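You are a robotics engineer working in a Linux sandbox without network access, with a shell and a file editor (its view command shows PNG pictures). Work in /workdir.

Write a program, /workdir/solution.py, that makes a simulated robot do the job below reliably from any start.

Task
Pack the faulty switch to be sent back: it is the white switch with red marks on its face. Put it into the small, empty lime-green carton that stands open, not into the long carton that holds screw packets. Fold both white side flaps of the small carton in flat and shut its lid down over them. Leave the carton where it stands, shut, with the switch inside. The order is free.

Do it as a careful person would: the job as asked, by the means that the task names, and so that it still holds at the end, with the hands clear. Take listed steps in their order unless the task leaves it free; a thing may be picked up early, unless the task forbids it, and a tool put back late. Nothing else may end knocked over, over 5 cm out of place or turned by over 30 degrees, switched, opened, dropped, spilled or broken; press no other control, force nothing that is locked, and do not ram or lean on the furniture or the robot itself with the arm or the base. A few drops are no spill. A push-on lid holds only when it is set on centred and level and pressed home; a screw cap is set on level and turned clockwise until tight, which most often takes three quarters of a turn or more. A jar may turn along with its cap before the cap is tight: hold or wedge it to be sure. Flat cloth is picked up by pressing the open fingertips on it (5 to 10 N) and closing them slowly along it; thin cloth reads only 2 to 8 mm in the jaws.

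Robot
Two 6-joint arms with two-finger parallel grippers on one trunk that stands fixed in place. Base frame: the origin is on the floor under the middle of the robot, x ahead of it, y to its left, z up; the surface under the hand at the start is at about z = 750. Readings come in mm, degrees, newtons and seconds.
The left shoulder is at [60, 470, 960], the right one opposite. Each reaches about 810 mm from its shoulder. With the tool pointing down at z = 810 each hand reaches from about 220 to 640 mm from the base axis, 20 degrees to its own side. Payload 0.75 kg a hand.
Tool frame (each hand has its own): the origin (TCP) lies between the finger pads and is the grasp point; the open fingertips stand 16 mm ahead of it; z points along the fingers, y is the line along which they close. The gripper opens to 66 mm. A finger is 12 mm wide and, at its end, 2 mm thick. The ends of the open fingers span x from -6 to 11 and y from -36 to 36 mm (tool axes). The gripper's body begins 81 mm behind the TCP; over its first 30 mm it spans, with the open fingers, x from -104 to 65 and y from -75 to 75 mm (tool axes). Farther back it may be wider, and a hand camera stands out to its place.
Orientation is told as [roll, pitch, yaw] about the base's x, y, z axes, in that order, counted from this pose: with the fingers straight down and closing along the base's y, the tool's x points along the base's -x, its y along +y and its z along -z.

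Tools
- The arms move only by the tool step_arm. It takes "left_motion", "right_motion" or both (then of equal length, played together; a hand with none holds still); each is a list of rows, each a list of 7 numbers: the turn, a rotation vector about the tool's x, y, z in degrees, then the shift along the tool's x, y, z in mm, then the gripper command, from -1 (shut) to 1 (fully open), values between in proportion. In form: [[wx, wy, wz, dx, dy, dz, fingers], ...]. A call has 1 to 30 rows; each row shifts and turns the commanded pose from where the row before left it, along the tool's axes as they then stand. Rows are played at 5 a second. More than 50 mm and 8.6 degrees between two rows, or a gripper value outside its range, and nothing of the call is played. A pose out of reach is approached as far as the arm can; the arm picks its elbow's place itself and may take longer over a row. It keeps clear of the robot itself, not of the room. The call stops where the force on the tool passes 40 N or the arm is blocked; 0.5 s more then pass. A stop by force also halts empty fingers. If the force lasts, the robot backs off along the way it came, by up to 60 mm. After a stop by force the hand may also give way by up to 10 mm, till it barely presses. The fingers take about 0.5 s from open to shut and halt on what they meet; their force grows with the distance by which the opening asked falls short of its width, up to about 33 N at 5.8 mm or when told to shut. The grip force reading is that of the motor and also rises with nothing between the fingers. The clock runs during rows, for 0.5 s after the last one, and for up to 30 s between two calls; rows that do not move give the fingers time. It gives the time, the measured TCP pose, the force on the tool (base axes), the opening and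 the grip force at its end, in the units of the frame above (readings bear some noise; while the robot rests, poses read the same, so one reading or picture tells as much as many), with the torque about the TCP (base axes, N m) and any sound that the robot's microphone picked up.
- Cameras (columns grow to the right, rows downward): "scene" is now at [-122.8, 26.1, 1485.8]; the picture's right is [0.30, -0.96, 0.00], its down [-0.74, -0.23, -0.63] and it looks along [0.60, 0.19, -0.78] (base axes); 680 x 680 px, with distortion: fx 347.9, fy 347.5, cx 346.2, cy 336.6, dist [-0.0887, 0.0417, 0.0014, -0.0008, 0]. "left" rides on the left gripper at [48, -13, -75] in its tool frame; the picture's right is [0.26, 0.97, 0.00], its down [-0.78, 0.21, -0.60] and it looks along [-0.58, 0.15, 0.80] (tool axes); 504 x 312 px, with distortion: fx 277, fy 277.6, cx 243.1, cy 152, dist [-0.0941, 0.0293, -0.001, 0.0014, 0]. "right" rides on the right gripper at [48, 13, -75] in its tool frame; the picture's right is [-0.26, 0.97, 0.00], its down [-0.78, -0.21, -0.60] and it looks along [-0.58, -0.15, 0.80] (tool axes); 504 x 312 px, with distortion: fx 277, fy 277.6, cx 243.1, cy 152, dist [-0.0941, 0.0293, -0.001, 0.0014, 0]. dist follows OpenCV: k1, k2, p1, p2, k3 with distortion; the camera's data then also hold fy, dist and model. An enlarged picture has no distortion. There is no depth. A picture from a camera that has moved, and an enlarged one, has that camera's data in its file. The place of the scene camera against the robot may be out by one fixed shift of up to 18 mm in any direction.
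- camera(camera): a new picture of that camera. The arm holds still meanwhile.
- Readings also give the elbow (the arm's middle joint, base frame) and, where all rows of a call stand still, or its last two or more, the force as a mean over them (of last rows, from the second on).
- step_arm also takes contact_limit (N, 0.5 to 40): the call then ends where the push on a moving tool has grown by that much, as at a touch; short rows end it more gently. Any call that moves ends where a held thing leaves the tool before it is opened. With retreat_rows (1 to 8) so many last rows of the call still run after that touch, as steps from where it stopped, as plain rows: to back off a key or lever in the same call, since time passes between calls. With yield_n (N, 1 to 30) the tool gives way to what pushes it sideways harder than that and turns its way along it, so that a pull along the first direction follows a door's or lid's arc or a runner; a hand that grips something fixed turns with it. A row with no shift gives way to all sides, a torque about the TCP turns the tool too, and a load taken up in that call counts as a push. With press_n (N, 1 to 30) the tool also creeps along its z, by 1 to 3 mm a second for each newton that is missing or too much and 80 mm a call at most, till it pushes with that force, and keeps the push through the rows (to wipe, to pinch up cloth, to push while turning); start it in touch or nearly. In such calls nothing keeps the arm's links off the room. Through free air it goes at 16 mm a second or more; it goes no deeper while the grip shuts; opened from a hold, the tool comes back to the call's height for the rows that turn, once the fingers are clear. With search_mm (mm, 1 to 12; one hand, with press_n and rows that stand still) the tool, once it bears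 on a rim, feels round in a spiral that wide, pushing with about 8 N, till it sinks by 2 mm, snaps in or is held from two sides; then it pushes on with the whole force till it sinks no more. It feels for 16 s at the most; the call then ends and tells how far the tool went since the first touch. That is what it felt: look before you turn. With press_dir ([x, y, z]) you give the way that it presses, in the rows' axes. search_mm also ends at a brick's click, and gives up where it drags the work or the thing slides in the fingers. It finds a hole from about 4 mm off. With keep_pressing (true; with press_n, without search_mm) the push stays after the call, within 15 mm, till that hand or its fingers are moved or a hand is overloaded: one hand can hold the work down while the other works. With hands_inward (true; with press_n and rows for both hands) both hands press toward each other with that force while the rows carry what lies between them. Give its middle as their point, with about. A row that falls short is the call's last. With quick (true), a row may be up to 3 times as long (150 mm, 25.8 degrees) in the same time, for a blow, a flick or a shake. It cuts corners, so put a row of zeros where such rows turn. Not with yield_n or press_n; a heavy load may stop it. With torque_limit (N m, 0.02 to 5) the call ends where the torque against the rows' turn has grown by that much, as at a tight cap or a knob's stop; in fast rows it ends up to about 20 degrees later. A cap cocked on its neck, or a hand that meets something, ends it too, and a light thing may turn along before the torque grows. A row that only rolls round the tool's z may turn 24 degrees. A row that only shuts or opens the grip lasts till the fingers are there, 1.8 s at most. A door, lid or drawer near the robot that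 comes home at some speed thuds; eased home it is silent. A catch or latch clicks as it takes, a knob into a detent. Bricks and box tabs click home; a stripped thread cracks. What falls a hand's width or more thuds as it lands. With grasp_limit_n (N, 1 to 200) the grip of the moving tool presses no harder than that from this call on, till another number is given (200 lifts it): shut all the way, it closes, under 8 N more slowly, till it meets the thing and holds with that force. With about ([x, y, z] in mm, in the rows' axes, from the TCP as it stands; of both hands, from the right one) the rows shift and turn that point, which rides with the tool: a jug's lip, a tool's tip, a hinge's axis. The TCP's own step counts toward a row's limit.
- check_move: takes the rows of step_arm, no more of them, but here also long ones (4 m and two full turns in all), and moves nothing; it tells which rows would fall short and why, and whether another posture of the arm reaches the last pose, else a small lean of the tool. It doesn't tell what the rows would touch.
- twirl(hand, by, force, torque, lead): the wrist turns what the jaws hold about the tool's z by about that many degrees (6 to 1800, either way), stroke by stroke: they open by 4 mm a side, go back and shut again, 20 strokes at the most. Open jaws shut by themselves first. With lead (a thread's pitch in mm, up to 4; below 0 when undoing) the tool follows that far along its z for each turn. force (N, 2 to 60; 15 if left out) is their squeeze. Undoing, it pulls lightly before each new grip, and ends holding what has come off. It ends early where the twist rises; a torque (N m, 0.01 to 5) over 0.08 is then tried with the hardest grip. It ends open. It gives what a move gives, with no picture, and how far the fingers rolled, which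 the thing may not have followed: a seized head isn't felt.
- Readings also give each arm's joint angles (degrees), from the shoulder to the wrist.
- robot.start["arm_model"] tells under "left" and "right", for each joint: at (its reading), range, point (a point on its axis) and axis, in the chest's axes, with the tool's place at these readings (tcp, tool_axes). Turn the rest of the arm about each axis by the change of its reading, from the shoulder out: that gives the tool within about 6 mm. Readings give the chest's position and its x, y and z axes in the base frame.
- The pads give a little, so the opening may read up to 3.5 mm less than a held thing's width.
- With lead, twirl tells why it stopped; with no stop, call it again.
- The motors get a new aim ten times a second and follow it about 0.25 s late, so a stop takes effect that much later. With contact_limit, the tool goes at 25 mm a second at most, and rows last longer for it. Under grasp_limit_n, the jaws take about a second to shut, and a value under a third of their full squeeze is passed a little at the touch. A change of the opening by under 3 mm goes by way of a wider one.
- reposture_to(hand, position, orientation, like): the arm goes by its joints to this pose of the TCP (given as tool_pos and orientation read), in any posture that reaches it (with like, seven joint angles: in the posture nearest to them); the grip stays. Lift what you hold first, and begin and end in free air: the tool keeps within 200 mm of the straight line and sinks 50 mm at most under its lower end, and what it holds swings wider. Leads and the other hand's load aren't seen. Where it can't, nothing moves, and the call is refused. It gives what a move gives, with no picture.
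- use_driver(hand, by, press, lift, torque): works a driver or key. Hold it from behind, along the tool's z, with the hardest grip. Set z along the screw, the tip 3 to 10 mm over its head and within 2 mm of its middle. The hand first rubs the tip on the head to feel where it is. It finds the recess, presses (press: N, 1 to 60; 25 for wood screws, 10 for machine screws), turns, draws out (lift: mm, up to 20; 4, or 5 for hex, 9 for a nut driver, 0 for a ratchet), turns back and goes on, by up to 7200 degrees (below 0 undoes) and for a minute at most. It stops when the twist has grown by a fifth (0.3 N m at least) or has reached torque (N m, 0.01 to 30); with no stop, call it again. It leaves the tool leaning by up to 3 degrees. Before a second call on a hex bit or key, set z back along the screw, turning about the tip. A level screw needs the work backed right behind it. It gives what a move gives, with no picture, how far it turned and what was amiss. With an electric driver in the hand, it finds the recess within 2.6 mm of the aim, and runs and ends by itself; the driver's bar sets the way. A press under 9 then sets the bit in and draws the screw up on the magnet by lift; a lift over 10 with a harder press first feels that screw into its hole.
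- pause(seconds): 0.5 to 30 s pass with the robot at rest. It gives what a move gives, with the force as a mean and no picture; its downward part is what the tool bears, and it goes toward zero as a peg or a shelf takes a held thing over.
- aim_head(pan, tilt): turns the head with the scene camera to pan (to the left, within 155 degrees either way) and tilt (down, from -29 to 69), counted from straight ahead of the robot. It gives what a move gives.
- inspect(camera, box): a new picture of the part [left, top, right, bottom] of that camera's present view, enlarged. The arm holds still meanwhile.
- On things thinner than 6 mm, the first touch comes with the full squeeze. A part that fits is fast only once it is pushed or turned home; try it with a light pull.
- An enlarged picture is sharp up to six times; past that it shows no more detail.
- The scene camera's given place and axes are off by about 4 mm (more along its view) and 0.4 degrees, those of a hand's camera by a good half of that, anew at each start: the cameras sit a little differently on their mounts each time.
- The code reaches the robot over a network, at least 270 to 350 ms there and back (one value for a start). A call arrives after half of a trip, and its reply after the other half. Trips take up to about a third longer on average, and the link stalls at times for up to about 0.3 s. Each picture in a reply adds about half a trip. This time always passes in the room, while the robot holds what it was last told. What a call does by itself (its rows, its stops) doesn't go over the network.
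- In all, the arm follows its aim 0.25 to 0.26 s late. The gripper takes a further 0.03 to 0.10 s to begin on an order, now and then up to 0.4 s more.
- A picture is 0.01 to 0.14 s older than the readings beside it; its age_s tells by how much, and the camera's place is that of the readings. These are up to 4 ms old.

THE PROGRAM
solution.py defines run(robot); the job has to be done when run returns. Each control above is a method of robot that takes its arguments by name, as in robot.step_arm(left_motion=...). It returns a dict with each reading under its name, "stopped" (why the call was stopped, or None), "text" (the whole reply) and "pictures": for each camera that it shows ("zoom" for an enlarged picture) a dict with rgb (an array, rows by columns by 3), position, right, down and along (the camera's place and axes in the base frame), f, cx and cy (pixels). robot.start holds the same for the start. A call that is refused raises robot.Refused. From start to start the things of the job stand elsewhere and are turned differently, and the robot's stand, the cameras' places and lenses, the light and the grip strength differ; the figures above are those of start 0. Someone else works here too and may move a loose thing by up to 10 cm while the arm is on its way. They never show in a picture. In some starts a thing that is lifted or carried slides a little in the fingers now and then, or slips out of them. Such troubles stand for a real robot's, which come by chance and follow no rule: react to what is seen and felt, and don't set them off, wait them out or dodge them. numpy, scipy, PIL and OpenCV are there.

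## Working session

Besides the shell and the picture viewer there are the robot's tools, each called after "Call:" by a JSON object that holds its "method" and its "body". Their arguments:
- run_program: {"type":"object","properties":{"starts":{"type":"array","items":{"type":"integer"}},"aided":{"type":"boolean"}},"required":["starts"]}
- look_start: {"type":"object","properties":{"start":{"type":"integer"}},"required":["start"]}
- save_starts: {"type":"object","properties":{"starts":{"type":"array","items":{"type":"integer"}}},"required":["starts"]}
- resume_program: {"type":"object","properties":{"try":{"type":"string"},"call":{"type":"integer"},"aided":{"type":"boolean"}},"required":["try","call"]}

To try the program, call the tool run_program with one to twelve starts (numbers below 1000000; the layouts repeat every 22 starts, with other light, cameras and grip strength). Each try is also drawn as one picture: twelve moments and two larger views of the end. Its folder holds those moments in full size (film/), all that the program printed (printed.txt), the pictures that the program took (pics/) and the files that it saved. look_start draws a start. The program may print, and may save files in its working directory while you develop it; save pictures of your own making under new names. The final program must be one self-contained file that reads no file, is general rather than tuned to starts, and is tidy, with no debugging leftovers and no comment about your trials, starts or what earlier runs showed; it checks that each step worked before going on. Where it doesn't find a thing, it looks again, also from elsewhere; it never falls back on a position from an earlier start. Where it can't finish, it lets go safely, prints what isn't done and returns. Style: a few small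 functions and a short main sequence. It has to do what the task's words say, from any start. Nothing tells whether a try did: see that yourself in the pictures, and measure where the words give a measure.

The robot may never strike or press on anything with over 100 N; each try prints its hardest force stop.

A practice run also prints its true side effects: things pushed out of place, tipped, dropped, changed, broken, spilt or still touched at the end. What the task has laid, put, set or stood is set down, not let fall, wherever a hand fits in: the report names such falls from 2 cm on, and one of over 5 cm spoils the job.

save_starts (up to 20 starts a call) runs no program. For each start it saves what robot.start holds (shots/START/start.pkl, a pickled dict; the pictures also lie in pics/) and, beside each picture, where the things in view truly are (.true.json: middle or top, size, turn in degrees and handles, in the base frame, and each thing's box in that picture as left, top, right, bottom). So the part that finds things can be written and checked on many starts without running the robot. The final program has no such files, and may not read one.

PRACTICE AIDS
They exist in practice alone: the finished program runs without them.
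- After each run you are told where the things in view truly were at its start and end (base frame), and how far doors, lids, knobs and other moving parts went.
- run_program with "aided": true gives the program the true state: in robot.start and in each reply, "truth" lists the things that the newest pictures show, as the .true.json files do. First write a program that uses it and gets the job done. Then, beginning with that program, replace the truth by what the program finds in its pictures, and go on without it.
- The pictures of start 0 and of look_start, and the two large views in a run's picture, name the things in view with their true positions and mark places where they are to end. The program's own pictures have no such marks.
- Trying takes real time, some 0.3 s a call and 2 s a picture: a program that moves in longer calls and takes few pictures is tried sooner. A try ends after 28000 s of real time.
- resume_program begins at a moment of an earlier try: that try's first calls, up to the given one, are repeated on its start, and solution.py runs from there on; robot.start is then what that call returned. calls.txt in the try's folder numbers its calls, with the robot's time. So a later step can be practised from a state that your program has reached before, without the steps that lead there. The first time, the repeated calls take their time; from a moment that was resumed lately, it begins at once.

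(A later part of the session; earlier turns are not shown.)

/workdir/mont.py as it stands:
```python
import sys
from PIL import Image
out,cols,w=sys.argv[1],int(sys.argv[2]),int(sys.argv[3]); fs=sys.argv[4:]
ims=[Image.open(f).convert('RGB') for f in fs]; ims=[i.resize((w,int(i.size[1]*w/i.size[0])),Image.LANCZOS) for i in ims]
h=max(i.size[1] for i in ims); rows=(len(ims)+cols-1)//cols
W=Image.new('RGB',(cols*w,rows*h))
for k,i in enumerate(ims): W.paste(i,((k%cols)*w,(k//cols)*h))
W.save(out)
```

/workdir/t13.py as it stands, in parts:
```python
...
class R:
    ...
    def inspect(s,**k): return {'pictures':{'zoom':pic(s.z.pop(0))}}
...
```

Call:
{"method": "run_program", "body": {"starts": [897993], "aided": true}}

```text
start 897993: the program ran to its end; ended at 282 s after 141 calls; force stops 0; side effects: none; picture: runs/050_start897993/film.png
truly, at the start (base frame, mm): red-crossed returned switch middle [481.0, -346.0, 758.0], turned -141.0 degrees; small lime carton middle [358.0, -120.0, 782.0], turned 33.0 degrees; small lime carton left flap middle [254.0, -180.0, 838.0], turned to 130.0 degrees (shut 0.0, open 175.0); small lime carton right flap middle [454.0, -48.0, 838.0], turned to 130.0 degrees (shut 0.0, open 175.0); small lime carton lid middle [299.0, -31.0, 870.0], turned to 130.2 degrees (shut 0.0, open 170.0); blue bottle cap middle [395.0, 215.0, 758.0], turned -90.0 degrees; green card scrap middle [560.0, -16.0, 753.0], its own corners [[531.0, 0.0, 753.0], [566.0, -48.0, 753.0], [589.0, -32.0, 752.0], [554.0, 16.0, 754.0]], 100% lying open; piano switch rocker middle [481.0, -346.0, 769.0], turned to 0.0 degrees (shut 0.0, open 10.0); clear wrapper middle [584.0, -125.0, 754.0], its own corners [[613.0, -182.0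, 752.0], [630.0, -83.0, 752.0], [560.0, -67.0, 755.0], [535.0, -163.0, 752.0]], 98% lying open; blanking plate middle [504.0, -526.0, 768.0], turned 180.0 degrees; spare phone middle [364.0, -568.0, 755.0], turned -82.0 degrees; blanking plate middle [568.0, -515.0, 782.0], turned -97.0 degrees; clear wrapper middle [604.0, 167.0, 755.0], its own corners [[545.0, 186.0, 753.0], [615.0, 104.0, 753.0], [664.0, 150.0, 755.0], [596.0, 228.0, 757.0]], 98% lying open; blanking plate middle [553.0, -523.0, 766.0], turned 37.0 degrees
truly, at the end (base frame, mm): red-crossed returned switch middle [361.0, -134.0, 760.0], turned 122.0 degrees; small lime carton middle [354.0, -125.0, 782.0], turned 33.0 degrees; small lime carton left flap middle [295.0, -156.0, 813.0], turned to 0.0 degrees (shut 0.0, open 175.0); small lime carton right flap middle [406.0, -83.0, 813.0], turned to 0.0 degrees (shut 0.0, open 175.0); small lime carton lid middle [358.0, -131.0, 815.0], turned to -0.0 degrees (shut 0.0, open 170.0); spare phone middle [364.0, -568.0, 755.0], turned -82.0 degrees; blanking plate middle [504.0, -526.0, 768.0], turned 180.0 degrees; blanking plate middle [568.0, -515.0, 782.0], turned -97.0 degrees; blanking plate middle [553.0, -523.0, 766.0], turned 37.0 degrees; earbud case lid middle [449.0, -668.0, 774.0], turned to -0.0 degrees (shut 0.0, open 100.0); blanking plate middle [556.0, -550.0, 765.0], turned -180.0 degrees; green bottle cap middle [541.0, -588.0, 762.0], turned -90.0 degrees; earbud case middle [449.0, -666.0, 760.0], turned -42.0 degrees; blanking plate middle [592.0, -511.0, 764.0], turned -96.0 degrees; fennel sachet middle [555.0, -589.0, 754.0], its own corners [[514.0, -554.0, 754.0], [514.0, -624.0, 754.0], [595.0, -624.0, 754.0], [595.0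, -554.0, 754.0]], 100% lying open; blue bottle cap middle [395.0, 215.0, 758.0], turned -90.0 degrees
truly, parts that move: small lime carton left flap turns from 0 (shut) to 175 (open) degrees: 130 at the start, -0 to 130.1 on the way, 0 at the end; small lime carton right flap turns from 0 (shut) to 175 (open) degrees: 130 at the start, -0 to 130.2 on the way, 0 at the end; small lime carton lid turns from 0 (shut) to 170 (open) degrees: 130.2 at the start, -0 to 130.9 on the way, -0 at the end; piano switch rocker turns from 0 (shut) to 10 (open) degrees: 0 at the start, 0 to 0 on the way, 0 at the end; earbud case lid turns from 0 (shut) to 100 (open) degrees: -0 at the start, -0 to -0 on the way, -0 at the end; red tester power switch turns from -7 (shut) to 7 (open) degrees: -7 at the start, -7 to -7 on the way, -7 at the end; piano switch rocker turns from 0 (shut) to 10 (open) degrees: 0 at the start, 0 to 0 on the way, 0 at the end; piano switch rocker turns from 0 (shut) to 10 (open) degrees: 0 at the start, 0 to 0 on the way, 0 at the end
Done: the switch is in the carton, with the flaps folded in and the lid shut.
```

```bash
cd /workdir && cp final_v13.py solution.py; grep "^play" runs/050_start897993/log.txt | grep "fold" | cut -c1-150 | sed 's/ gap 0.0 //; s/ sw .*//' | tail -58
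```

```text
play r 156.2 fold<persist [ 294 -154  838    6    4   33] err [ 0.2 -0.3 -0.7] Fz 0.6  T [357 -121 782] 33 0 [36.6 130.1 130.4]
play r 157.9 fold<persist [ 300 -148  822    2    1   33] err [ 0.4  1.3 -0. ] Fz 1.0  T [357 -121 782] 33 0 [15.1 130.1 130.4]
play r 158.9 fold<persist [ 301 -149  824    0    0   33] err [0.2 0.5 0.2] Fz 0.0  T [357 -121 782] 33 0 [14.9 130.2 130.4]
play r 160.0 press<fold [ 302 -148  821    0    0   33] err [0.9 1.6 0.2] Fz 6.4  T [357 -121 782] 33 0 [13.1 130.2 130.4]
play r 161.0 press<fold [ 302 -148  818    0    0   33] err [ 0.7  1.6 -0.2] Fz 5.7  T [357 -121 782] 33 0 [9.7 130.2 130.4]
play r 162.1 press<fold [ 301 -148  816    0    0   33] err [0.3 0.9 0.2] Fz 5.9  T [357 -121 782] 33 0 [7.3 130.2 130.5]
play r 163.2 press<fold [ 301 -148  813    0    0   33] err [ 0.2  0.9 -0.5] Fz 6.2  T [357 -121 782] 33 0 [3.6 130.2 130.5]
play r 164.3 press<fold [ 301 -148  811    0    0   33] err [ 0.1  0.9 -0.4] Fz 4.9  T [357 -121 782] 33 0 [0.5 130.2 130.5]
play r 165.3 press<fold [ 301 -148  810    0    0   33] err [0.5 1.3 1.4] Fz 11.8  T [358 -121 782] 33 0 [-0 130.2 130.5]
play r 166.4 press<fold [ 301 -148  810    0    0   33] err [0.7 1.5 3.8] Fz 15.8  T [358 -121 782] 33 0 [-0 130.2 130.5]
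play r 167.6 press<fold [ 302 -147  810    0    1   33] err [1.  1.8 6.3] Fz 19.1  T [358 -120 782] 33 0 [-0 130.2 130.5]
play r 168.6 press<fold [ 302 -147  810    0    1   33] err [1.4 2.5 8.7] Fz 23.8  T [358 -120 782] 33 0 [-0 130.2 130.6]
play r 169.9 press<fold [ 301 -148  810    0    0   33] err [-1.1 -1.6 -1.5] Fz 1.9  T [357 -121 782] 33 0 [-0 130.2 130.6]
play r 190.4 travel<fold [500 -25 894  11  15  33] err [ 3.2  2.  -2.6] Fz -4.5  T [357 -122 782] 33 0 [-0 130.2 130.6]
play r 191.6 travel<fold [499 -24 890  11  15  33] err [ 2.3  3.3 -7.3] Fz 2.7  T [357 -122 782] 33 0 [-0 130.2 130.6]
play r 192.9 travel<fold [495 -28 890  10  14  33] err [-1.8 -0.6 -7.2] Fz -0.9  T [357 -122 782] 33 0 [-0 130.2 130.6]
play r 194.2 travel<fold [495 -28 897  10  14  33] err [-1.  -0.3 -0.2] Fz -3.4  T [357 -122 782] 33 0 [-0 130.2 130.6]
play r 197.9 fold<persist [512  -7 834  12  15  33] err [3.  2.2 2.3] Fz 4.2  T [357 -122 782] 33 0 [-0 130.2 130.6]
play r 199.8 fold<persist [480 -32 832   4   8  33] err [-3.6 -3.7 -5.3] Fz -6.2  T [355 -123 782] 33 0 [-0 129.9 130.6]
play r 201.7 fold<persist [462 -45 859   1   5  33] err [ 0.5 -0.2 -0.4] Fz -1.7  T [353 -124 782] 33 0 [-0 115.8 130.6]
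play r 203.6 fold<persist [440 -58 871  -3   1  33] err [4.2 4.2 5.7] Fz 2.4  T [353 -124 782] 33 0 [-0 95.5 130.6]
play r 205.6 fold<persist [415 -76 855  -7  -4  33] err [-0.8 -0.4 -0.8] Fz -1.2  T [353 -124 782] 33 0 [-0 63.3 130.7]
play r 207.5 fold<persist [401 -85 843  -4  -2  33] err [ 0.1 -0.   0.1] Fz -2.1  T [353 -124 782] 33 0 [-0 39.9 130.7]
play r 209.4 fold<persist [392 -89 823  -1   0  33] err [-0.1  1.   0.5] Fz -3.4  T [353 -124 782] 33 0 [-0 15.1 130.7]
play r 210.4 fold<persist [391 -90 825   0   0  33] err [-0.9  0.4  1.2] Fz -3.3  T [353 -124 782] 33 0 [-0 14.5 130.7]
play r 211.5 press<fold [392 -92 824   0   0  33] err [-0.  -0.9  3.2] Fz 4.3  T [353 -124 782] 33 0 [-0 14.5 130.7]
play r 212.6 press<fold [392 -91 821   0   0  33] err [ 0.4 -0.6  2. ] Fz 5.5  T [353 -124 782] 33 0 [-0 11.8 130.7]
play r 213.7 press<fold [392 -91 816   0   0  33] err [ 0.4 -0.4  0.3] Fz 1.1  T [353 -124 782] 33 0 [-0 7.2 130.7]
play r 214.9 press<fold [392 -92 813   0   0  33] err [ 0.  -0.8 -0.5] Fz 4.0  T [353 -124 782] 33 0 [-0 3.4 130.8]
play r 216.0 press<fold [392 -92 811   0   0  33] err [ 0.1 -0.9  0.2] Fz 0.7  T [353 -124 782] 33 0 [-0 1.4 130.8]
play r 217.1 press<fold [392 -91 810   0   0  33] err [ 0.2 -0.1  1.3] Fz 3.4 thud T [353 -124 782] 33 0 [-0 -0 130.8]
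play r 218.3 press<fold [392 -90 810   0   0  33] err [0.7 0.9 3.8] Fz 10.4  T [353 -123 782] 33 0 [-0 -0 130.8]
play r 219.4 press<fold [392 -90 810   0   0  33] err [0.6 1.  6.2] Fz 14.4  T [353 -123 782] 33 0 [-0 -0 130.8]
play r 220.5 press<fold [393 -90 810   0   0  33] err [0.8 1.2 8.7] Fz 15.3  T [353 -123 782] 33 0 [-0 -0 130.8]
play r 221.6 press<fold [393 -89 810   0   1  33] err [ 1.1  1.5 11.2] Fz 19.3  T [354 -123 782] 33 0 [-0 -0 130.8]
play r 222.7 press<fold [393 -89 810   0   1  33] err [-0. -0. -2.] Fz 2.4  T [354 -122 782] 33 0 [-0 -0 130.9]
play r 241.4 travel<fold [241  35 921   7  -8 123] err [ 0.1 -1.4 -1.2] Fz 6.2  T [352 -124 782] 33 0 [-0 -0 130.9]
play r 244.8 fold<persist [249  24 858   7 -10 122] err [ 0.1 -0.   0.2] Fz 5.4  T [352 -124 782] 33 0 [-0 -0 130.9]
play r 246.7 fold<persist [262  -1 865   6 -11 123] err [ -1.1  -1.7 -10. ] Fz -0.8  T [353 -125 782] 33 0 [-0 -0 127]
play r 248.5 fold<persist [273 -15 894   6 -10 122] err [-0.5  0.5 -4.2] Fz 0.3  T [353 -126 782] 33 0 [-0 -0 117]
play r 250.5 fold<persist [287 -38 916   7 -10 122] err [-1.1 -0.  -1.4] Fz 1.6  T [353 -126 782] 33 0 [-0 -0 104.2]
play r 252.3 fold<persist [306 -65 923   6 -10 122] err [0.5 0.4 0.2] Fz 1.5  T [353 -126 782] 33 0 [-0 -0 88.3]
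play r 254.2 fold<persist [323 -92 917   5  -8 123] err [ 0.5 -0.5  3.1] Fz 0.9  T [353 -126 782] 33 0 [-0 -0 71.3]
play r 256.1 fold<persist [ 336 -114  899    4   -6  122] err [-0.1 -0.1  1.2] Fz -0.1  T [353 -126 782] 33 0 [-0 -0 55.1]
play r 258.1 fold<persist [ 348 -134  881    3   -4  123] err [-0.6 -0.4  1.1] Fz -0.7  T [353 -126 782] 33 0 [-0 -0 39]
play r 260.0 fold<persist [ 359 -147  856    2   -2  122] err [ 1.5 -0.2  1.1] Fz 5.3  T [353 -126 782] 33 0 [-0 -0 23.2]
play r 261.7 fold<persist [ 361 -153  835    1   -1  122] err [0.1 0.7 2.2] Fz 5.7  T [353 -126 782] 33 0 [-0 -0 11.6]
play r 262.9 fold<persist [ 363 -156  827    0    0  122] err [ 0.3 -0.9  1.2] Fz 6.0  T [353 -126 782] 33 0 [-0 -0 6.9]
play r 264.1 press<fold [ 362 -155  824    0    0  123] err [-0.6 -0.2  0.7] Fz 5.9  T [353 -126 782] 33 0 [-0 -0 5.4]
play r 265.1 press<fold [ 361 -154  821    0    0  122] err [-1.   0.4  0.4] Fz 5.7  T [353 -126 782] 33 0 [-0 -0 3.9]
play r 266.2 press<fold [ 362 -155  818    0    0  122] err [-0.5 -0.2 -0.2] Fz 6.0  T [353 -126 782] 33 0 [-0 -0 2.2]
play r 267.3 press<fold [ 362 -156  816    0    0  122] err [-0.  -1.6  0.7] Fz 3.3  T [353 -126 782] 33 0 [-0 -0 1.3]
play r 268.4 press<fold [ 362 -155  815    0    0  122] err [ 0.  -0.3  2.1] Fz 5.3  T [353 -126 782] 33 0 [-0 -0 0.8]
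play r 269.5 press<fold [ 363 -154  814    0    0  122] err [0.7 0.5 3.6] Fz 9.0  T [354 -125 782] 33 0 [-0 -0 0.3]
play r 270.6 press<fold [ 363 -154  813    0    0  122] err [0.8 0.6 5.3] Fz 12.9  T [354 -125 782] 33 0 [-0 -0 -0]
play r 271.7 press<fold [ 363 -154  813    0    0  123] err [1.1 0.8 7.7] Fz 17.5  T [354 -125 782] 33 0 [-0 -0 -0]
play r 272.9 press<fold [ 364 -154  813    1    1  122] err [1.5 1.1 9.9] Fz 19.4  T [354 -125 782] 33 0 [-0 -0 -0]
play r 273.9 press<fold [ 364 -153  813    1    1  122] err [ 0.2  0.2 -1.9] Fz 6.0  T [355 -124 782] 33 0 [0 0 -0]
```

```bash
cd /workdir && ls runs/049_start897993/pics | grep png | tr '\n' ' '; echo; ls runs/049_start897993/film; sed -n 58,132p runs/049_start897993/calls.txt | sed 's/ s step_arm//' | tr '\n' ';'
```

```text
000_left.png 000_right.png 000_scene.png 005_scene.png 006_zoom.png 009_right.png 012_right.png 015_right.png 018_zoom.png 021_left.png 024_left.png 027_left.png 030_zoom.png 031_zoom.png 032_zoom.png 035_right.png 037_right.png 057_zoom.png 078_right.png 081_zoom.png 083_zoom.png 085_zoom.png 111_zoom.png 112_zoom.png 119_zoom.png 144_zoom.png 145_zoom.png 151_zoom.png 153_scene.png 154_zoom.png 182_zoom.png 
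00_0s.png
01_15s.png
02_36s.png
03_63s.png
04_91s.png
05_109s.png
06_130s.png
07_152s.png
08_181s.png
09_227s.png
10_260s.png
11_290s.png
58 127.9;59 129.8;60 130.1 s camera;61 132.5;62 136.2;63 136.6 s inspect;64 137.8 s inspect;65 143.5;66 144.1 s inspect;67 146.8;68 148.8;69 150.6;70 152.5;71 154.4;72 156.2;73 157.9;74 159.1;75 160.2;76 161.2;77 162.2;78 163.3;79 164.4;80 165.4;81 166.5;82 167.6;83 168.7;84 169.8;85 170.8;86 173.7;87 177.2;88 177.6 s inspect;89 180.8 s inspect;90 188.8;91 190.1;92 191.4;93 192.6;94 193.0 s inspect;95 195.8;96 197.7;97 199.7;98 201.6;99 203.4;100 205.3;101 207.2;102 208.2;103 209.3;104 210.5;105 211.6;106 212.7;107 213.8;108 214.9;109 216.0;110 217.1;111 218.3;112 219.4;113 220.5;114 223.2;115 226.8;116 227.2 s inspect;117 230.5 s inspect;118 239.2;119 240.6;120 241.8;121 243.2;122 243.5 s inspect;123 245.9 s aim_head;124 246.3 s camera;125 249.9 s inspect;126 252.6;127 254.5;128 256.4;129 258.2;130 260.1;131 262.0;132 263.9;
```

View /workdir/runs/049_start897993/film.png

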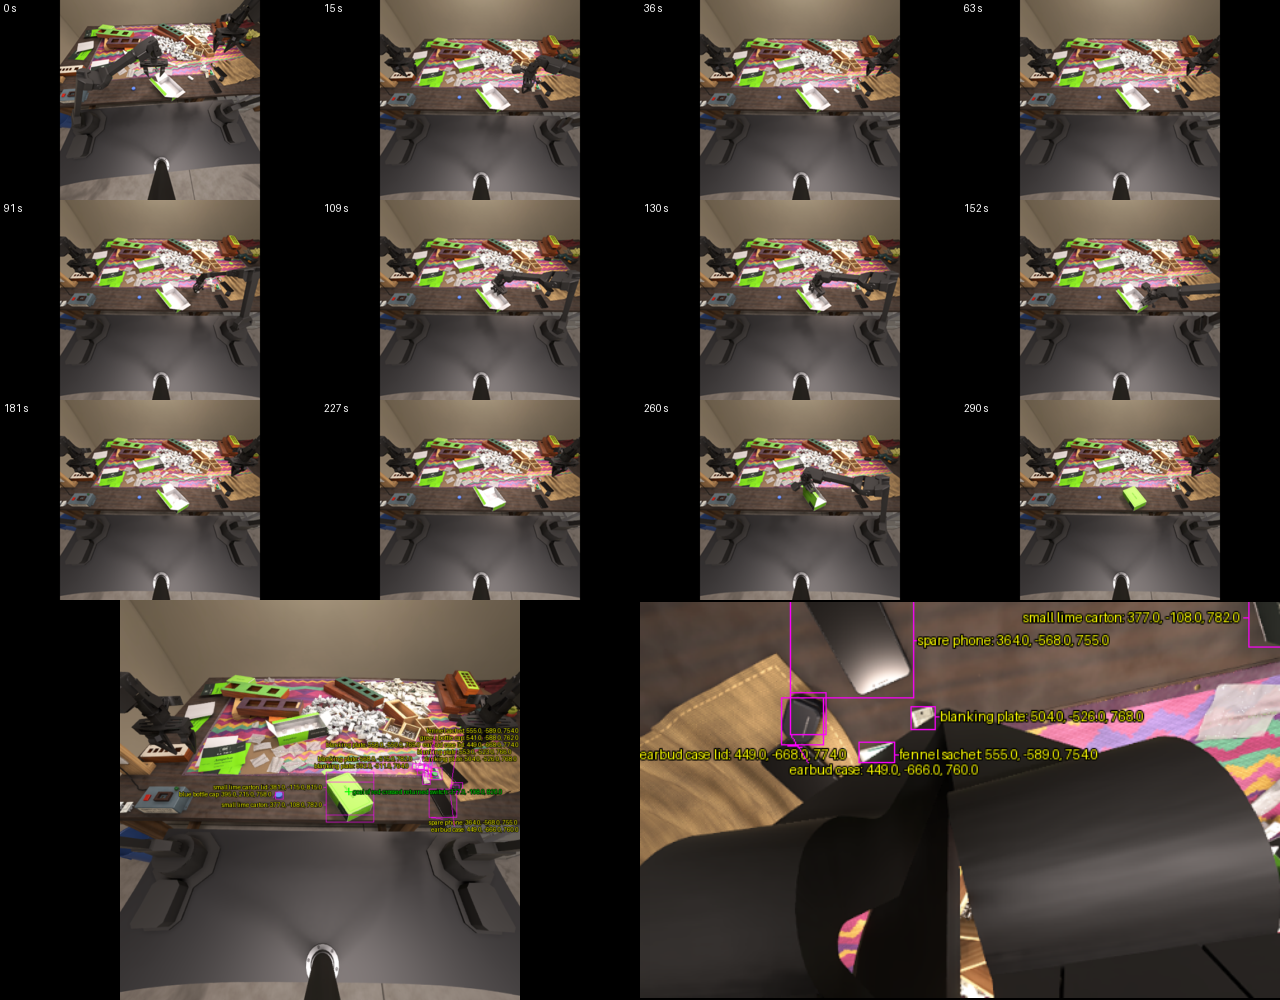

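```bash
cd /workdir && P=runs/049_start897993/pics; python3 mont.py /tmp/m2.png 4 330 $P/112_zoom.png $P/119_zoom.png $P/144_zoom.png $P/182_zoom.png
cat > solution.py <<'E'
def run(robot):
    r = robot.start
    print(r["time"], r["right_tool_pos"], r["right_orientation"], r["right_ft_force"])
    for x in r.get("truth", []):
        if "lime" in x["name"]:
            print({k: x[k] for k in x if k in ("name", "centre", "yaw", "tilt", "now")})
    robot.inspect(camera="scene", box=[330, 250, 490, 410])
E
```

```text
(no output)
```

View /tmp/m2.png

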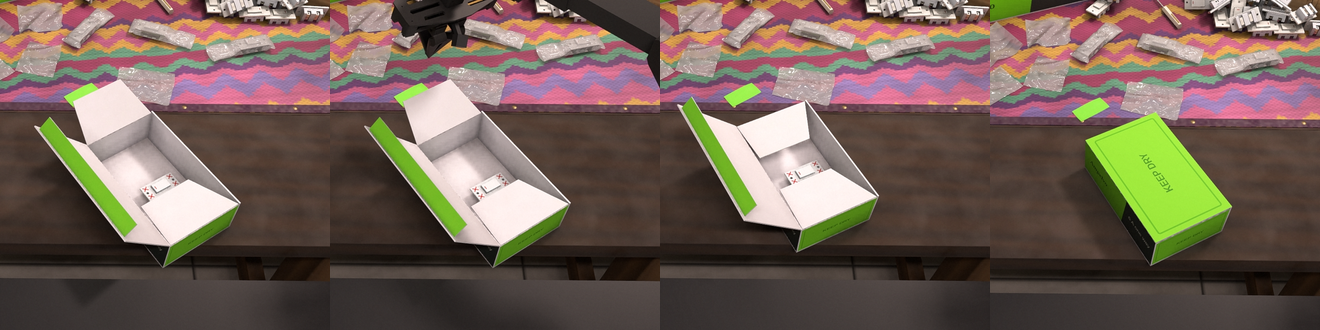

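Call:
{"method": "resume_program", "body": {"try": "049_start897993", "call": 113, "aided": true}}

```text
start 897993: the program ran to its end; ended at 221 s after 1 calls; force stops 0; side effects: empty carton right flap is still touched; picture: runs/051_start897993/film.png
truly, at the start (base frame, mm): red-crossed returned switch middle [481.0, -346.0, 758.0], turned -141.0 degrees; small lime carton middle [358.0, -120.0, 782.0], turned 33.0 degrees; small lime carton left flap middle [254.0, -180.0, 838.0], turned to 130.0 degrees (shut 0.0, open 175.0); small lime carton right flap middle [454.0, -48.0, 838.0], turned to 130.0 degrees (shut 0.0, open 175.0); small lime carton lid middle [299.0, -31.0, 870.0], turned to 130.2 degrees (shut 0.0, open 170.0); blue bottle cap middle [395.0, 215.0, 758.0], turned -90.0 degrees; green card scrap middle [560.0, -16.0, 753.0], its own corners [[531.0, 0.0, 753.0], [566.0, -48.0, 753.0], [589.0, -32.0, 752.0], [554.0, 16.0, 754.0]], 100% lying open; piano switch rocker middle [481.0, -346.0, 769.0], turned to 0.0 degrees (shut 0.0, open 10.0); clear wrapper middle [584.0, -125.0, 754.0], its own corners [[613.0, -182.0, 752.0], [630.0, -83.0, 752.0], [560.0, -67.0, 755.0], [535.0, -163.0, 752.0]], 98% lying open; blanking plate middle [504.0, -526.0, 768.0], turned 180.0 degrees; spare phone middle [364.0, -568.0, 755.0], turned -82.0 degrees; blanking plate middle [568.0, -515.0, 782.0], turned -97.0 degrees; clear wrapper middle [604.0, 167.0, 755.0], its own corners [[545.0, 186.0, 753.0], [615.0, 104.0, 753.0], [664.0, 150.0, 755.0], [596.0, 228.0, 757.0]], 98% lying open; blanking plate middle [553.0, -523.0, 766.0], turned 37.0 degrees
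truly, at the end (base frame, mm): red-crossed returned switch middle [384.0, -111.0, 760.0], turned 116.0 degrees; small lime carton middle [375.0, -103.0, 782.0], turned 27.0 degrees; small lime carton left flap middle [312.0, -127.0, 813.0], turned to -0.0 degrees (shut 0.0, open 175.0); small lime carton right flap middle [431.0, -67.0, 814.0], turned to 1.5 degrees (shut 0.0, open 175.0); small lime carton lid middle [325.0, -5.0, 867.0], turned to 134.1 degrees (shut 0.0, open 170.0); piano switch rocker middle [384.0, -111.0, 771.0], turned to 0.0 degrees (shut 0.0, open 10.0); green card scrap middle [560.0, -16.0, 753.0], its own corners [[531.0, 0.0, 753.0], [566.0, -48.0, 753.0], [589.0, -32.0, 752.0], [554.0, 16.0, 754.0]], 100% lying open; clear wrapper middle [584.0, -125.0, 754.0], its own corners [[613.0, -182.0, 752.0], [630.0, -83.0, 752.0], [560.0, -67.0, 755.0], [535.0, -163.0, 752.0]], 98% lying open; clear wrapper middle [648.0, 61.0, 755.0], its own corners [[602.0, 36.0, 752.0], [676.0, 18.0, 764.0], [695.0, 82.0, 752.0], [617.0, 105.0, 754.0]], 95% lying open; blue bottle cap middle [395.0, 215.0, 758.0], turned -90.0 degrees; piano switch rocker middle [709.0, -16.0, 771.0], turned to 0.0 degrees (shut 0.0, open 10.0); clear switch sleeve middle [710.0, -164.0, 761.0], its own corners [[710.0, -102.0, 762.0], [670.0, -215.0, 759.0], [708.0, -229.0, 759.0], [750.0, -116.0, 762.0]], 84% lying open; wrapped piano switch middle [709.0, -16.0, 761.0], turned -35.0 degrees; piano switch rocker middle [717.0, -146.0, 771.0], turned to 0.0 degrees (shut 0.0, open 10.0); wrapped piano switch middle [717.0, -146.0, 761.0], turned -110.0 degrees; clear switch sleeve middle [725.0, -27.0, 761.0], its own corners [[664.0, -11.0, 762.0], [762.0, -79.0, 757.0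], [786.0, -45.0, 757.0], [689.0, 24.0, 762.0]], 85% lying open
truly, parts that move: small lime carton left flap turns from 0 (shut) to 175 (open) degrees: 130 at the start, -0 to 130.1 on the way, -0 at the end; small lime carton right flap turns from 0 (shut) to 175 (open) degrees: 130 at the start, 1.5 to 130.2 on the way, 1.5 at the end; small lime carton lid turns from 0 (shut) to 170 (open) degrees: 130.2 at the start, 130.2 to 134.1 on the way, 134.1 at the end; piano switch rocker turns from 0 (shut) to 10 (open) degrees: 0 at the start, 0 to 0 on the way, 0 at the end; earbud case lid turns from 0 (shut) to 100 (open) degrees: -0 at the start, -0 to -0 on the way, -0 at the end; red tester power switch turns from -7 (shut) to 7 (open) degrees: -7 at the start, -7 to -7 on the way, -7 at the end; piano switch rocker turns from 0 (shut) to 10 (open) degrees: 0 at the start, 0 to 0 on the way, 0 at the end; piano switch rocker turns from 0 (shut) to 10 (open) degrees: 0 at the start, 0 to 0 on the way, 0 at the end
220.5 [398.5, -96.7, 818.9] [-2.0, 0.0, 32.3] [-8.7, -10.5, 2.7]
{'name': 'small lime carton', 'centre': [375.0, -103.0, 782.0], 'yaw': 27.0, 'tilt': 0}
{'name': 'small lime carton left flap', 'centre': [312.0, -127.0, 813.0], 'now': -0.0}
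{'name': 'small lime carton right flap', 'centre': [431.0, -67.0, 814.0], 'now': 1.5}
{'name': 'small lime carton lid', 'centre': [325.0, -5.0, 867.0], 'now': 134.1}
```

```bash
cd /workdir && cp solution.py /tmp/peek.py; cp final_v13.py solution.py; ls -d runs/051*; ls runs/051*/pics | tail -5
```

```text
runs/051_start897993
142_zoom.json
142_zoom.png
```

View /workdir/runs/051_start897993/pics/142_zoom.png

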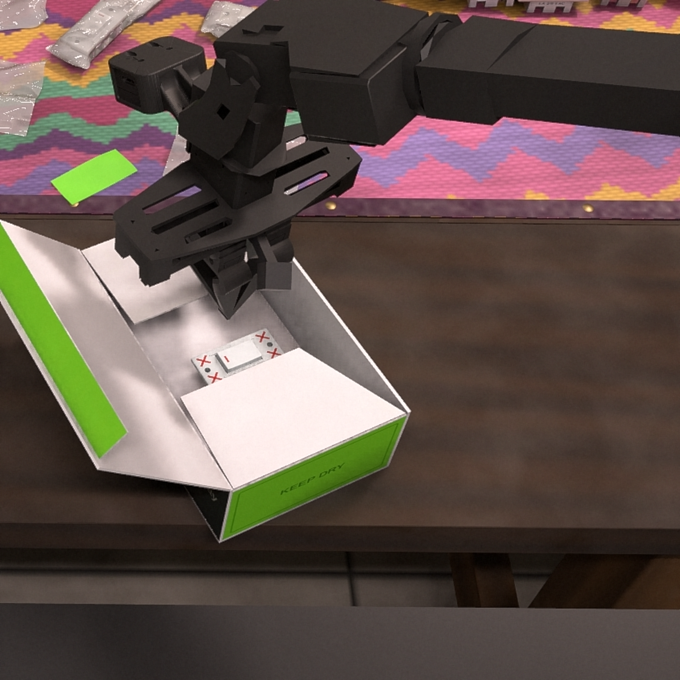

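```bash
cd /workdir && cp /tmp/peek.py solution.py
```

```text
(no output)
```

Call:
{"method": "resume_program", "body": {"try": "049_start897993", "call": 102, "aided": true}}

```text
start 897993: the program ran to its end; ended at 209 s after 1 calls; force stops 0; side effects: none; picture: runs/052_start897993/film.png
truly, at the start (base frame, mm): red-crossed returned switch middle [481.0, -346.0, 758.0], turned -141.0 degrees; small lime carton middle [358.0, -120.0, 782.0], turned 33.0 degrees; small lime carton left flap middle [254.0, -180.0, 838.0], turned to 130.0 degrees (shut 0.0, open 175.0); small lime carton right flap middle [454.0, -48.0, 838.0], turned to 130.0 degrees (shut 0.0, open 175.0); small lime carton lid middle [299.0, -31.0, 870.0], turned to 130.2 degrees (shut 0.0, open 170.0); blue bottle cap middle [395.0, 215.0, 758.0], turned -90.0 degrees; green card scrap middle [560.0, -16.0, 753.0], its own corners [[531.0, 0.0, 753.0], [566.0, -48.0, 753.0], [589.0, -32.0, 752.0], [554.0, 16.0, 754.0]], 100% lying open; piano switch rocker middle [481.0, -346.0, 769.0], turned to 0.0 degrees (shut 0.0, open 10.0); clear wrapper middle [584.0, -125.0, 754.0], its own corners [[613.0, -182.0, 752.0], [630.0, -83.0, 752.0], [560.0, -67.0, 755.0], [535.0, -163.0, 752.0]], 98% lying open; blanking plate middle [504.0, -526.0, 768.0], turned 180.0 degrees; spare phone middle [364.0, -568.0, 755.0], turned -82.0 degrees; blanking plate middle [568.0, -515.0, 782.0], turned -97.0 degrees; clear wrapper middle [604.0, 167.0, 755.0], its own corners [[545.0, 186.0, 753.0], [615.0, 104.0, 753.0], [664.0, 150.0, 755.0], [596.0, 228.0, 757.0]], 98% lying open; blanking plate middle [553.0, -523.0, 766.0], turned 37.0 degrees
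truly, at the end (base frame, mm): red-crossed returned switch middle [380.0, -114.0, 760.0], turned 116.0 degrees; small lime carton middle [370.0, -106.0, 782.0], turned 26.0 degrees; small lime carton left flap middle [308.0, -129.0, 813.0], turned to -0.0 degrees (shut 0.0, open 175.0); small lime carton right flap middle [428.0, -71.0, 820.0], turned to 12.4 degrees (shut 0.0, open 175.0); small lime carton lid middle [323.0, -7.0, 867.0], turned to 134.0 degrees (shut 0.0, open 170.0); piano switch rocker middle [380.0, -114.0, 771.0], turned to 0.0 degrees (shut 0.0, open 10.0); green card scrap middle [560.0, -16.0, 753.0], its own corners [[531.0, 0.0, 753.0], [566.0, -48.0, 753.0], [589.0, -32.0, 752.0], [554.0, 16.0, 754.0]], 100% lying open; clear wrapper middle [584.0, -125.0, 754.0], its own corners [[613.0, -182.0, 752.0], [630.0, -83.0, 752.0], [560.0, -67.0, 755.0], [535.0, -163.0, 752.0]], 98% lying open; clear wrapper middle [648.0, 61.0, 755.0], its own corners [[602.0, 36.0, 752.0], [676.0, 18.0, 764.0], [695.0, 82.0, 752.0], [617.0, 105.0, 754.0]], 95% lying open; blue bottle cap middle [395.0, 215.0, 758.0], turned -90.0 degrees; piano switch rocker middle [709.0, -16.0, 771.0], turned to 0.0 degrees (shut 0.0, open 10.0); clear switch sleeve middle [710.0, -164.0, 761.0], its own corners [[710.0, -102.0, 762.0], [670.0, -215.0, 759.0], [708.0, -229.0, 759.0], [750.0, -116.0, 762.0]], 84% lying open; piano switch rocker middle [717.0, -146.0, 771.0], turned to 0.0 degrees (shut 0.0, open 10.0); wrapped piano switch middle [709.0, -16.0, 761.0], turned -35.0 degrees; wrapped piano switch middle [717.0, -146.0, 761.0], turned -110.0 degrees; wrapped screw packet middle [666.0, -276.0, 757.0], its own corners [[684.0, -291.0, 757.0], [675.0, -254.0,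 756.0], [647.0, -261.0, 757.0], [657.0, -298.0, 757.0]], 100% lying open
truly, parts that move: small lime carton left flap turns from 0 (shut) to 175 (open) degrees: 130 at the start, -0 to 130.1 on the way, -0 at the end; small lime carton right flap turns from 0 (shut) to 175 (open) degrees: 130 at the start, 12.4 to 130.2 on the way, 12.4 at the end; small lime carton lid turns from 0 (shut) to 170 (open) degrees: 130.2 at the start, 130.2 to 134 on the way, 134 at the end; piano switch rocker turns from 0 (shut) to 10 (open) degrees: 0 at the start, 0 to 0 on the way, 0 at the end; earbud case lid turns from 0 (shut) to 100 (open) degrees: -0 at the start, -0 to -0 on the way, -0 at the end; red tester power switch turns from -7 (shut) to 7 (open) degrees: -7 at the start, -7 to -7 on the way, -7 at the end; piano switch rocker turns from 0 (shut) to 10 (open) degrees: 0 at the start, 0 to 0 on the way, 0 at the end; piano switch rocker turns from 0 (shut) to 10 (open) degrees: 0 at the start, 0 to 0 on the way, 0 at the end
208.2 [398.9, -97.5, 845.8] [-2.1, 0.4, 32.2] [16.2, 16.7, -2.7]
{'name': 'small lime carton', 'centre': [370.0, -106.0, 782.0], 'yaw': 26.0, 'tilt': 0}
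{'name': 'small lime carton left flap', 'centre': [308.0, -129.0, 813.0], 'now': -0.0}
{'name': 'small lime carton right flap', 'centre': [428.0, -71.0, 820.0], 'now': 12.4}
{'name': 'small lime carton lid', 'centre': [323.0, -7.0, 867.0], 'now': 134.0}
```

```bash
cd /workdir && cp final_v13.py solution.py; ls runs/052*/pics | tail -5
```

```text
130_zoom.json
130_zoom.png
```

```bash
cd /workdir && cmp solution.py final_v13.py && echo "tidy v13 in place" && python3 - <<'E'
import random,glob
used={int(f.split('start')[1]) for f in glob.glob('/workdir/runs/*_start*')}
r=random.Random(77)
out=[]
for k in [s%22 for s in [942897, 886803, 814026, 356832, 216244, 652439, 485409, 203069, 972574, 209612, 685038]]:
    while True:
        s=r.randrange(1000,45000)*22+k
        if s not in used: break
    out.append(s)
print(out)
E
```

```text
tidy v13 in place
[386385, 491881, 306486, 368734, 300438, 187887, 443455, 708629, 826384, 903426, 364872]
```

Call:
{"method": "run_program", "body": {"starts": [386385,491881,306486,368734,300438,187887,443455,708629,826384,903426,364872]}}

```text
start 386385: the program ran to its end; ended at 311 s after 134 calls; force stops 0; side effects: none; picture: runs/053_start386385/film.png
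truly, at the start (base frame, mm): red-crossed returned switch middle [297.0, -282.0, 758.0], turned -72.0 degrees; small lime carton middle [307.0, -93.0, 782.0], turned 70.0 degrees; small lime carton left flap middle [260.0, -204.0, 838.0], turned to 130.0 degrees (shut 0.0, open 175.0); small lime carton right flap middle [341.0, 22.0, 838.0], turned to 130.0 degrees (shut 0.0, open 175.0); small lime carton lid middle [207.0, -57.0, 870.0], turned to 130.2 degrees (shut 0.0, open 170.0); green card scrap middle [460.0, -66.0, 753.0], its own corners [[431.0, -50.0, 753.0], [466.0, -98.0, 753.0], [489.0, -82.0, 752.0], [454.0, -34.0, 754.0]], 100% lying open; piano switch rocker middle [297.0, -282.0, 769.0], turned to 0.0 degrees (shut 0.0, open 10.0); clear wrapper middle [504.0, 117.0, 755.0], its own corners [[445.0, 136.0, 753.0], [515.0, 54.0, 753.0], [564.0, 100.0, 755.0], [496.0, 178.0, 757.0]], 98% lying open; clear wrapper middle [548.0, 11.0, 755.0], its own corners [[502.0, -14.0, 752.0], [576.0, -32.0, 764.0], [595.0, 32.0, 752.0], [517.0, 55.0, 754.0]], 95% lying open; blue bottle cap middle [260.0, 260.0, 758.0], turned -90.0 degrees; clear wrapper middle [484.0, -175.0, 754.0], its own corners [[513.0, -232.0, 752.0], [530.0, -133.0, 752.0], [460.0, -117.0, 755.0], [435.0, -213.0, 752.0]], 98% lying open; clear wrapper middle [499.0, 214.0, 756.0], its own corners [[441.0, 188.0, 756.0], [547.0, 173.0, 753.0], [557.0, 239.0, 760.0], [452.0, 257.0, 753.0]], 100% lying open; piano switch rocker middle [609.0, -66.0, 771.0], turned to 0.0 degrees (shut 0.0, open 10.0); wrapped screw packet middle [566.0, -326.0, 757.0], its own corners [[584.0, -341.0, 757.0], [575.0, -304.0, 756.0], [547.0, -311.0, 757.0], [557.0, -348.0, 757.0]], 100% lying open; piano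 switch rocker middle [579.0, -377.0, 771.0], turned to 0.0 degrees (shut 0.0, open 10.0); clear switch sleeve middle [574.0, -358.0, 761.0], its own corners [[610.0, -409.0, 762.0], [578.0, -294.0, 759.0], [539.0, -304.0, 759.0], [569.0, -420.0, 762.0]], 83% lying open
truly, at the end (base frame, mm): small lime carton middle [309.0, -91.0, 782.0], turned 70.0 degrees; small lime carton left flap middle [280.0, -151.0, 813.0], turned to 0.0 degrees (shut 0.0, open 175.0); small lime carton right flap middle [325.0, -26.0, 813.0], turned to 0.0 degrees (shut 0.0, open 175.0); small lime carton lid middle [316.0, -93.0, 815.0], turned to -0.0 degrees (shut 0.0, open 170.0); blanking plate middle [404.0, -576.0, 768.0], turned 180.0 degrees; blanking plate middle [468.0, -565.0, 782.0], turned -97.0 degrees; blanking plate middle [453.0, -573.0, 766.0], turned 37.0 degrees; blanking plate middle [456.0, -600.0, 765.0], turned -180.0 degrees; blanking plate middle [492.0, -561.0, 764.0], turned -96.0 degrees; spare phone middle [264.0, -618.0, 755.0], turned -82.0 degrees; green bottle cap middle [441.0, -638.0, 762.0], turned -90.0 degrees; blanking plate middle [526.0, -589.0, 774.0], turned 152.0 degrees; socket insert middle [521.0, -578.0, 760.0], turned 7.0 degrees; fennel sachet middle [455.0, -639.0, 754.0], its own corners [[414.0, -604.0, 754.0], [414.0, -674.0, 754.0], [495.0, -674.0, 754.0], [495.0, -604.0, 754.0]], 100% lying open; piano switch rocker middle [579.0, -377.0, 771.0], turned to 0.0 degrees (shut 0.0, open 10.0); torn-open carton middle [562.0, 500.0, 753.0], its own corners [[431.0, 404.0, 754.0], [686.0, 396.0, 757.0], [693.0, 596.0, 752.0], [438.0, 604.0, 754.0]], 100% lying open
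truly, parts that move: small lime carton left flap turns from 0 (shut) to 175 (open) degrees: 130 at the start, -0 to 130.1 on the way, 0 at the end; small lime carton right flap turns from 0 (shut) to 175 (open) degrees: 130 at the start, -0 to 130.2 on the way, 0 at the end; small lime carton lid turns from 0 (shut) to 170 (open) degrees: 130.2 at the start, -0 to 130.9 on the way, -0 at the end; piano switch rocker turns from 0 (shut) to 10 (open) degrees: 0 at the start, 0 to 0 on the way, 0 at the end; piano switch rocker turns from 0 (shut) to 10 (open) degrees: 0 at the start, 0 to 0 on the way, 0 at the end; piano switch rocker turns from 0 (shut) to 10 (open) degrees: 0 at the start, 0 to 0 on the way, 0 at the end; piano switch rocker turns from 0 (shut) to 10 (open) degrees: 0 at the start, 0 to 0 on the way, 0 at the end; red tester power switch turns from -7 (shut) to 7 (open) degrees: -7 at the start, -7 to -7 on the way, -7 at the end
Done: the switch is in the carton, with the flaps folded in and the lid shut.

start 491881: the program ran to its end; ended at 298 s after 129 calls; force stops 0; side effects: none; picture: runs/053_start491881/film.png
truly, at the start (base frame, mm): red-crossed returned switch middle [306.0, -291.0, 758.0], turned 66.0 degrees; small lime carton middle [320.0, -58.0, 782.0], turned 107.0 degrees; small lime carton left flap middle [349.0, -175.0, 838.0], turned to 130.0 degrees (shut 0.0, open 175.0); small lime carton right flap middle [278.0, 54.0, 838.0], turned to 130.0 degrees (shut 0.0, open 175.0); small lime carton lid middle [218.0, -90.0, 870.0], turned to 130.2 degrees (shut 0.0, open 170.0); green card scrap middle [460.0, -66.0, 753.0], its own corners [[431.0, -50.0, 753.0], [466.0, -98.0, 753.0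], [489.0, -82.0, 752.0], [454.0, -34.0, 754.0]], 100% lying open; clear wrapper middle [504.0, 117.0, 755.0], its own corners [[445.0, 136.0, 753.0], [515.0, 54.0, 753.0], [564.0, 100.0, 755.0], [496.0, 178.0, 757.0]], 98% lying open; blue bottle cap middle [295.0, 209.0, 758.0], turned -90.0 degrees; clear wrapper middle [548.0, 11.0, 755.0], its own corners [[502.0, -14.0, 752.0], [576.0, -32.0, 764.0], [595.0, 32.0, 752.0], [517.0, 55.0, 754.0]], 95% lying open; clear wrapper middle [484.0, -175.0, 754.0], its own corners [[513.0, -232.0, 752.0], [530.0, -133.0, 752.0], [460.0, -117.0, 755.0], [435.0, -213.0, 752.0]], 98% lying open; clear wrapper middle [499.0, 214.0, 756.0], its own corners [[441.0, 188.0, 756.0], [547.0, 173.0, 753.0], [557.0, 239.0, 760.0], [452.0, 257.0, 753.0]], 100% lying open; piano switch rocker middle [609.0, -66.0, 771.0], turned to 0.0 degrees (shut 0.0, open 10.0); wrapped piano switch middle [609.0, -66.0, 761.0], turned -35.0 degrees; piano switch rocker middle [306.0, -291.0, 769.0], turned to 0.0 degrees (shut 0.0, open 10.0); clear switch sleeve middle [625.0, -77.0, 761.0], its own corners [[564.0, -61.0, 762.0], [662.0, -129.0, 757.0], [686.0, -95.0, 757.0], [589.0, -26.0, 762.0]], 85% lying open; clear wrapper middle [622.0, 118.0, 756.0], its own corners [[610.0, 60.0, 766.0], [684.0, 118.0, 759.0], [632.0, 177.0, 753.0], [562.0, 120.0, 752.0]], 100% lying open
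truly, at the end (base frame, mm): red-crossed returned switch middle [325.0, -58.0, 760.0], turned -163.0 degrees; small lime carton middle [324.0, -62.0, 782.0], turned 107.0 degrees; small lime carton left flap middle [337.0, -128.0, 813.0], turned to 0.0 degrees (shut 0.0, open 175.0); small lime carton right flap middle [297.0, -1.0, 813.0], turned to 0.0 degrees (shut 0.0, open 175.0); small lime carton lid middle [331.0, -60.0, 815.0], turned to -0.0 degrees (shut 0.0, open 170.0); blanking plate middle [404.0, -576.0, 768.0], turned 180.0 degrees; blanking plate middle [468.0, -565.0, 782.0], turned -97.0 degrees; blanking plate middle [453.0, -573.0, 766.0], turned 37.0 degrees; blanking plate middle [456.0, -600.0, 765.0], turned -180.0 degrees; spare phone middle [264.0, -618.0, 755.0], turned -82.0 degrees; blanking plate middle [492.0, -561.0, 764.0], turned -96.0 degrees; green bottle cap middle [441.0, -638.0, 762.0], turned -90.0 degrees; blanking plate middle [526.0, -589.0, 774.0], turned 152.0 degrees; fennel sachet middle [455.0, -639.0, 754.0], its own corners [[414.0, -604.0, 754.0], [414.0, -674.0, 754.0], [495.0, -674.0, 754.0], [495.0, -604.0, 754.0]], 100% lying open; socket insert middle [521.0, -578.0, 760.0], turned 7.0 degrees; earbud case lid middle [349.0, -718.0, 774.0], turned to -0.0 degrees (shut 0.0, open 100.0)
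truly, parts that move: small lime carton left flap turns from 0 (shut) to 175 (open) degrees: 130 at the start, -0 to 130.1 on the way, 0 at the end; small lime carton right flap turns from 0 (shut) to 175 (open) degrees: 130 at the start, -0 to 130.2 on the way, 0 at the end; small lime carton lid turns from 0 (shut) to 170 (open) degrees: 130.2 at the start, -0 to 130.9 on the way, -0 at the end; piano switch rocker turns from 0 (shut) to 10 (open) degrees: 0 at the start, 0 to 0 on the way, 0 at the end; piano switch rocker turns from 0 (shut) to 10 (open) degrees: 0 at the start, 0 to 0 on the way, 0 at the end; piano switch rocker turns from 0 (shut) to 10 (open) degrees: 0 at the start, 0 to 0 on the way, 0 at the end; red tester power switch turns from -7 (shut) to 7 (open) degrees: -7 at the start, -7 to -7 on the way, -7 at the end; piano switch rocker turns from 0 (shut) to 10 (open) degrees: 0 at the start, 0 to 0 on the way, 0 at the end
Done: the switch is in the carton, with the flaps folded in and the lid shut.

start 306486: the program ran to its end; ended at 296 s after 136 calls; force stops 0; side effects: none; picture: runs/053_start306486/film.png
truly, at the start (base frame, mm): red-crossed returned switch middle [357.0, -210.0, 758.0], turned 174.0 degrees; small lime carton middle [389.0, -19.0, 782.0], turned -35.0 degrees; small lime carton left flap middle [295.0, 55.0, 838.0], turned to 130.0 degrees (shut 0.0, open 175.0); small lime carton right flap middle [491.0, -82.0, 838.0], turned to 130.0 degrees (shut 0.0, open 175.0); small lime carton lid middle [450.0, 68.0, 870.0], turned to 130.2 degrees (shut 0.0, open 170.0); piano switch rocker middle [357.0, -210.0, 769.0], turned to 0.0 degrees (shut 0.0, open 10.0); blue bottle cap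 middle [395.0, 238.0, 758.0], turned -90.0 degrees; clear wrapper middle [584.0, -125.0, 754.0], its own corners [[613.0, -182.0, 752.0], [630.0, -83.0, 752.0], [560.0, -67.0, 755.0], [535.0, -163.0, 752.0]], 98% lying open; clear wrapper middle [604.0, 167.0, 755.0], its own corners [[545.0, 186.0, 753.0], [615.0, 104.0, 753.0], [664.0, 150.0, 755.0], [596.0, 228.0, 757.0]], 98% lying open; clear wrapper middle [599.0, 264.0, 756.0], its own corners [[541.0, 238.0, 756.0], [647.0, 223.0, 753.0], [657.0, 289.0, 760.0], [552.0, 307.0, 753.0]], 100% lying open; clear wrapper middle [648.0, 61.0, 755.0], its own corners [[602.0, 36.0, 752.0], [676.0, 18.0, 764.0], [695.0, 82.0, 752.0], [617.0, 105.0, 754.0]], 95% lying open
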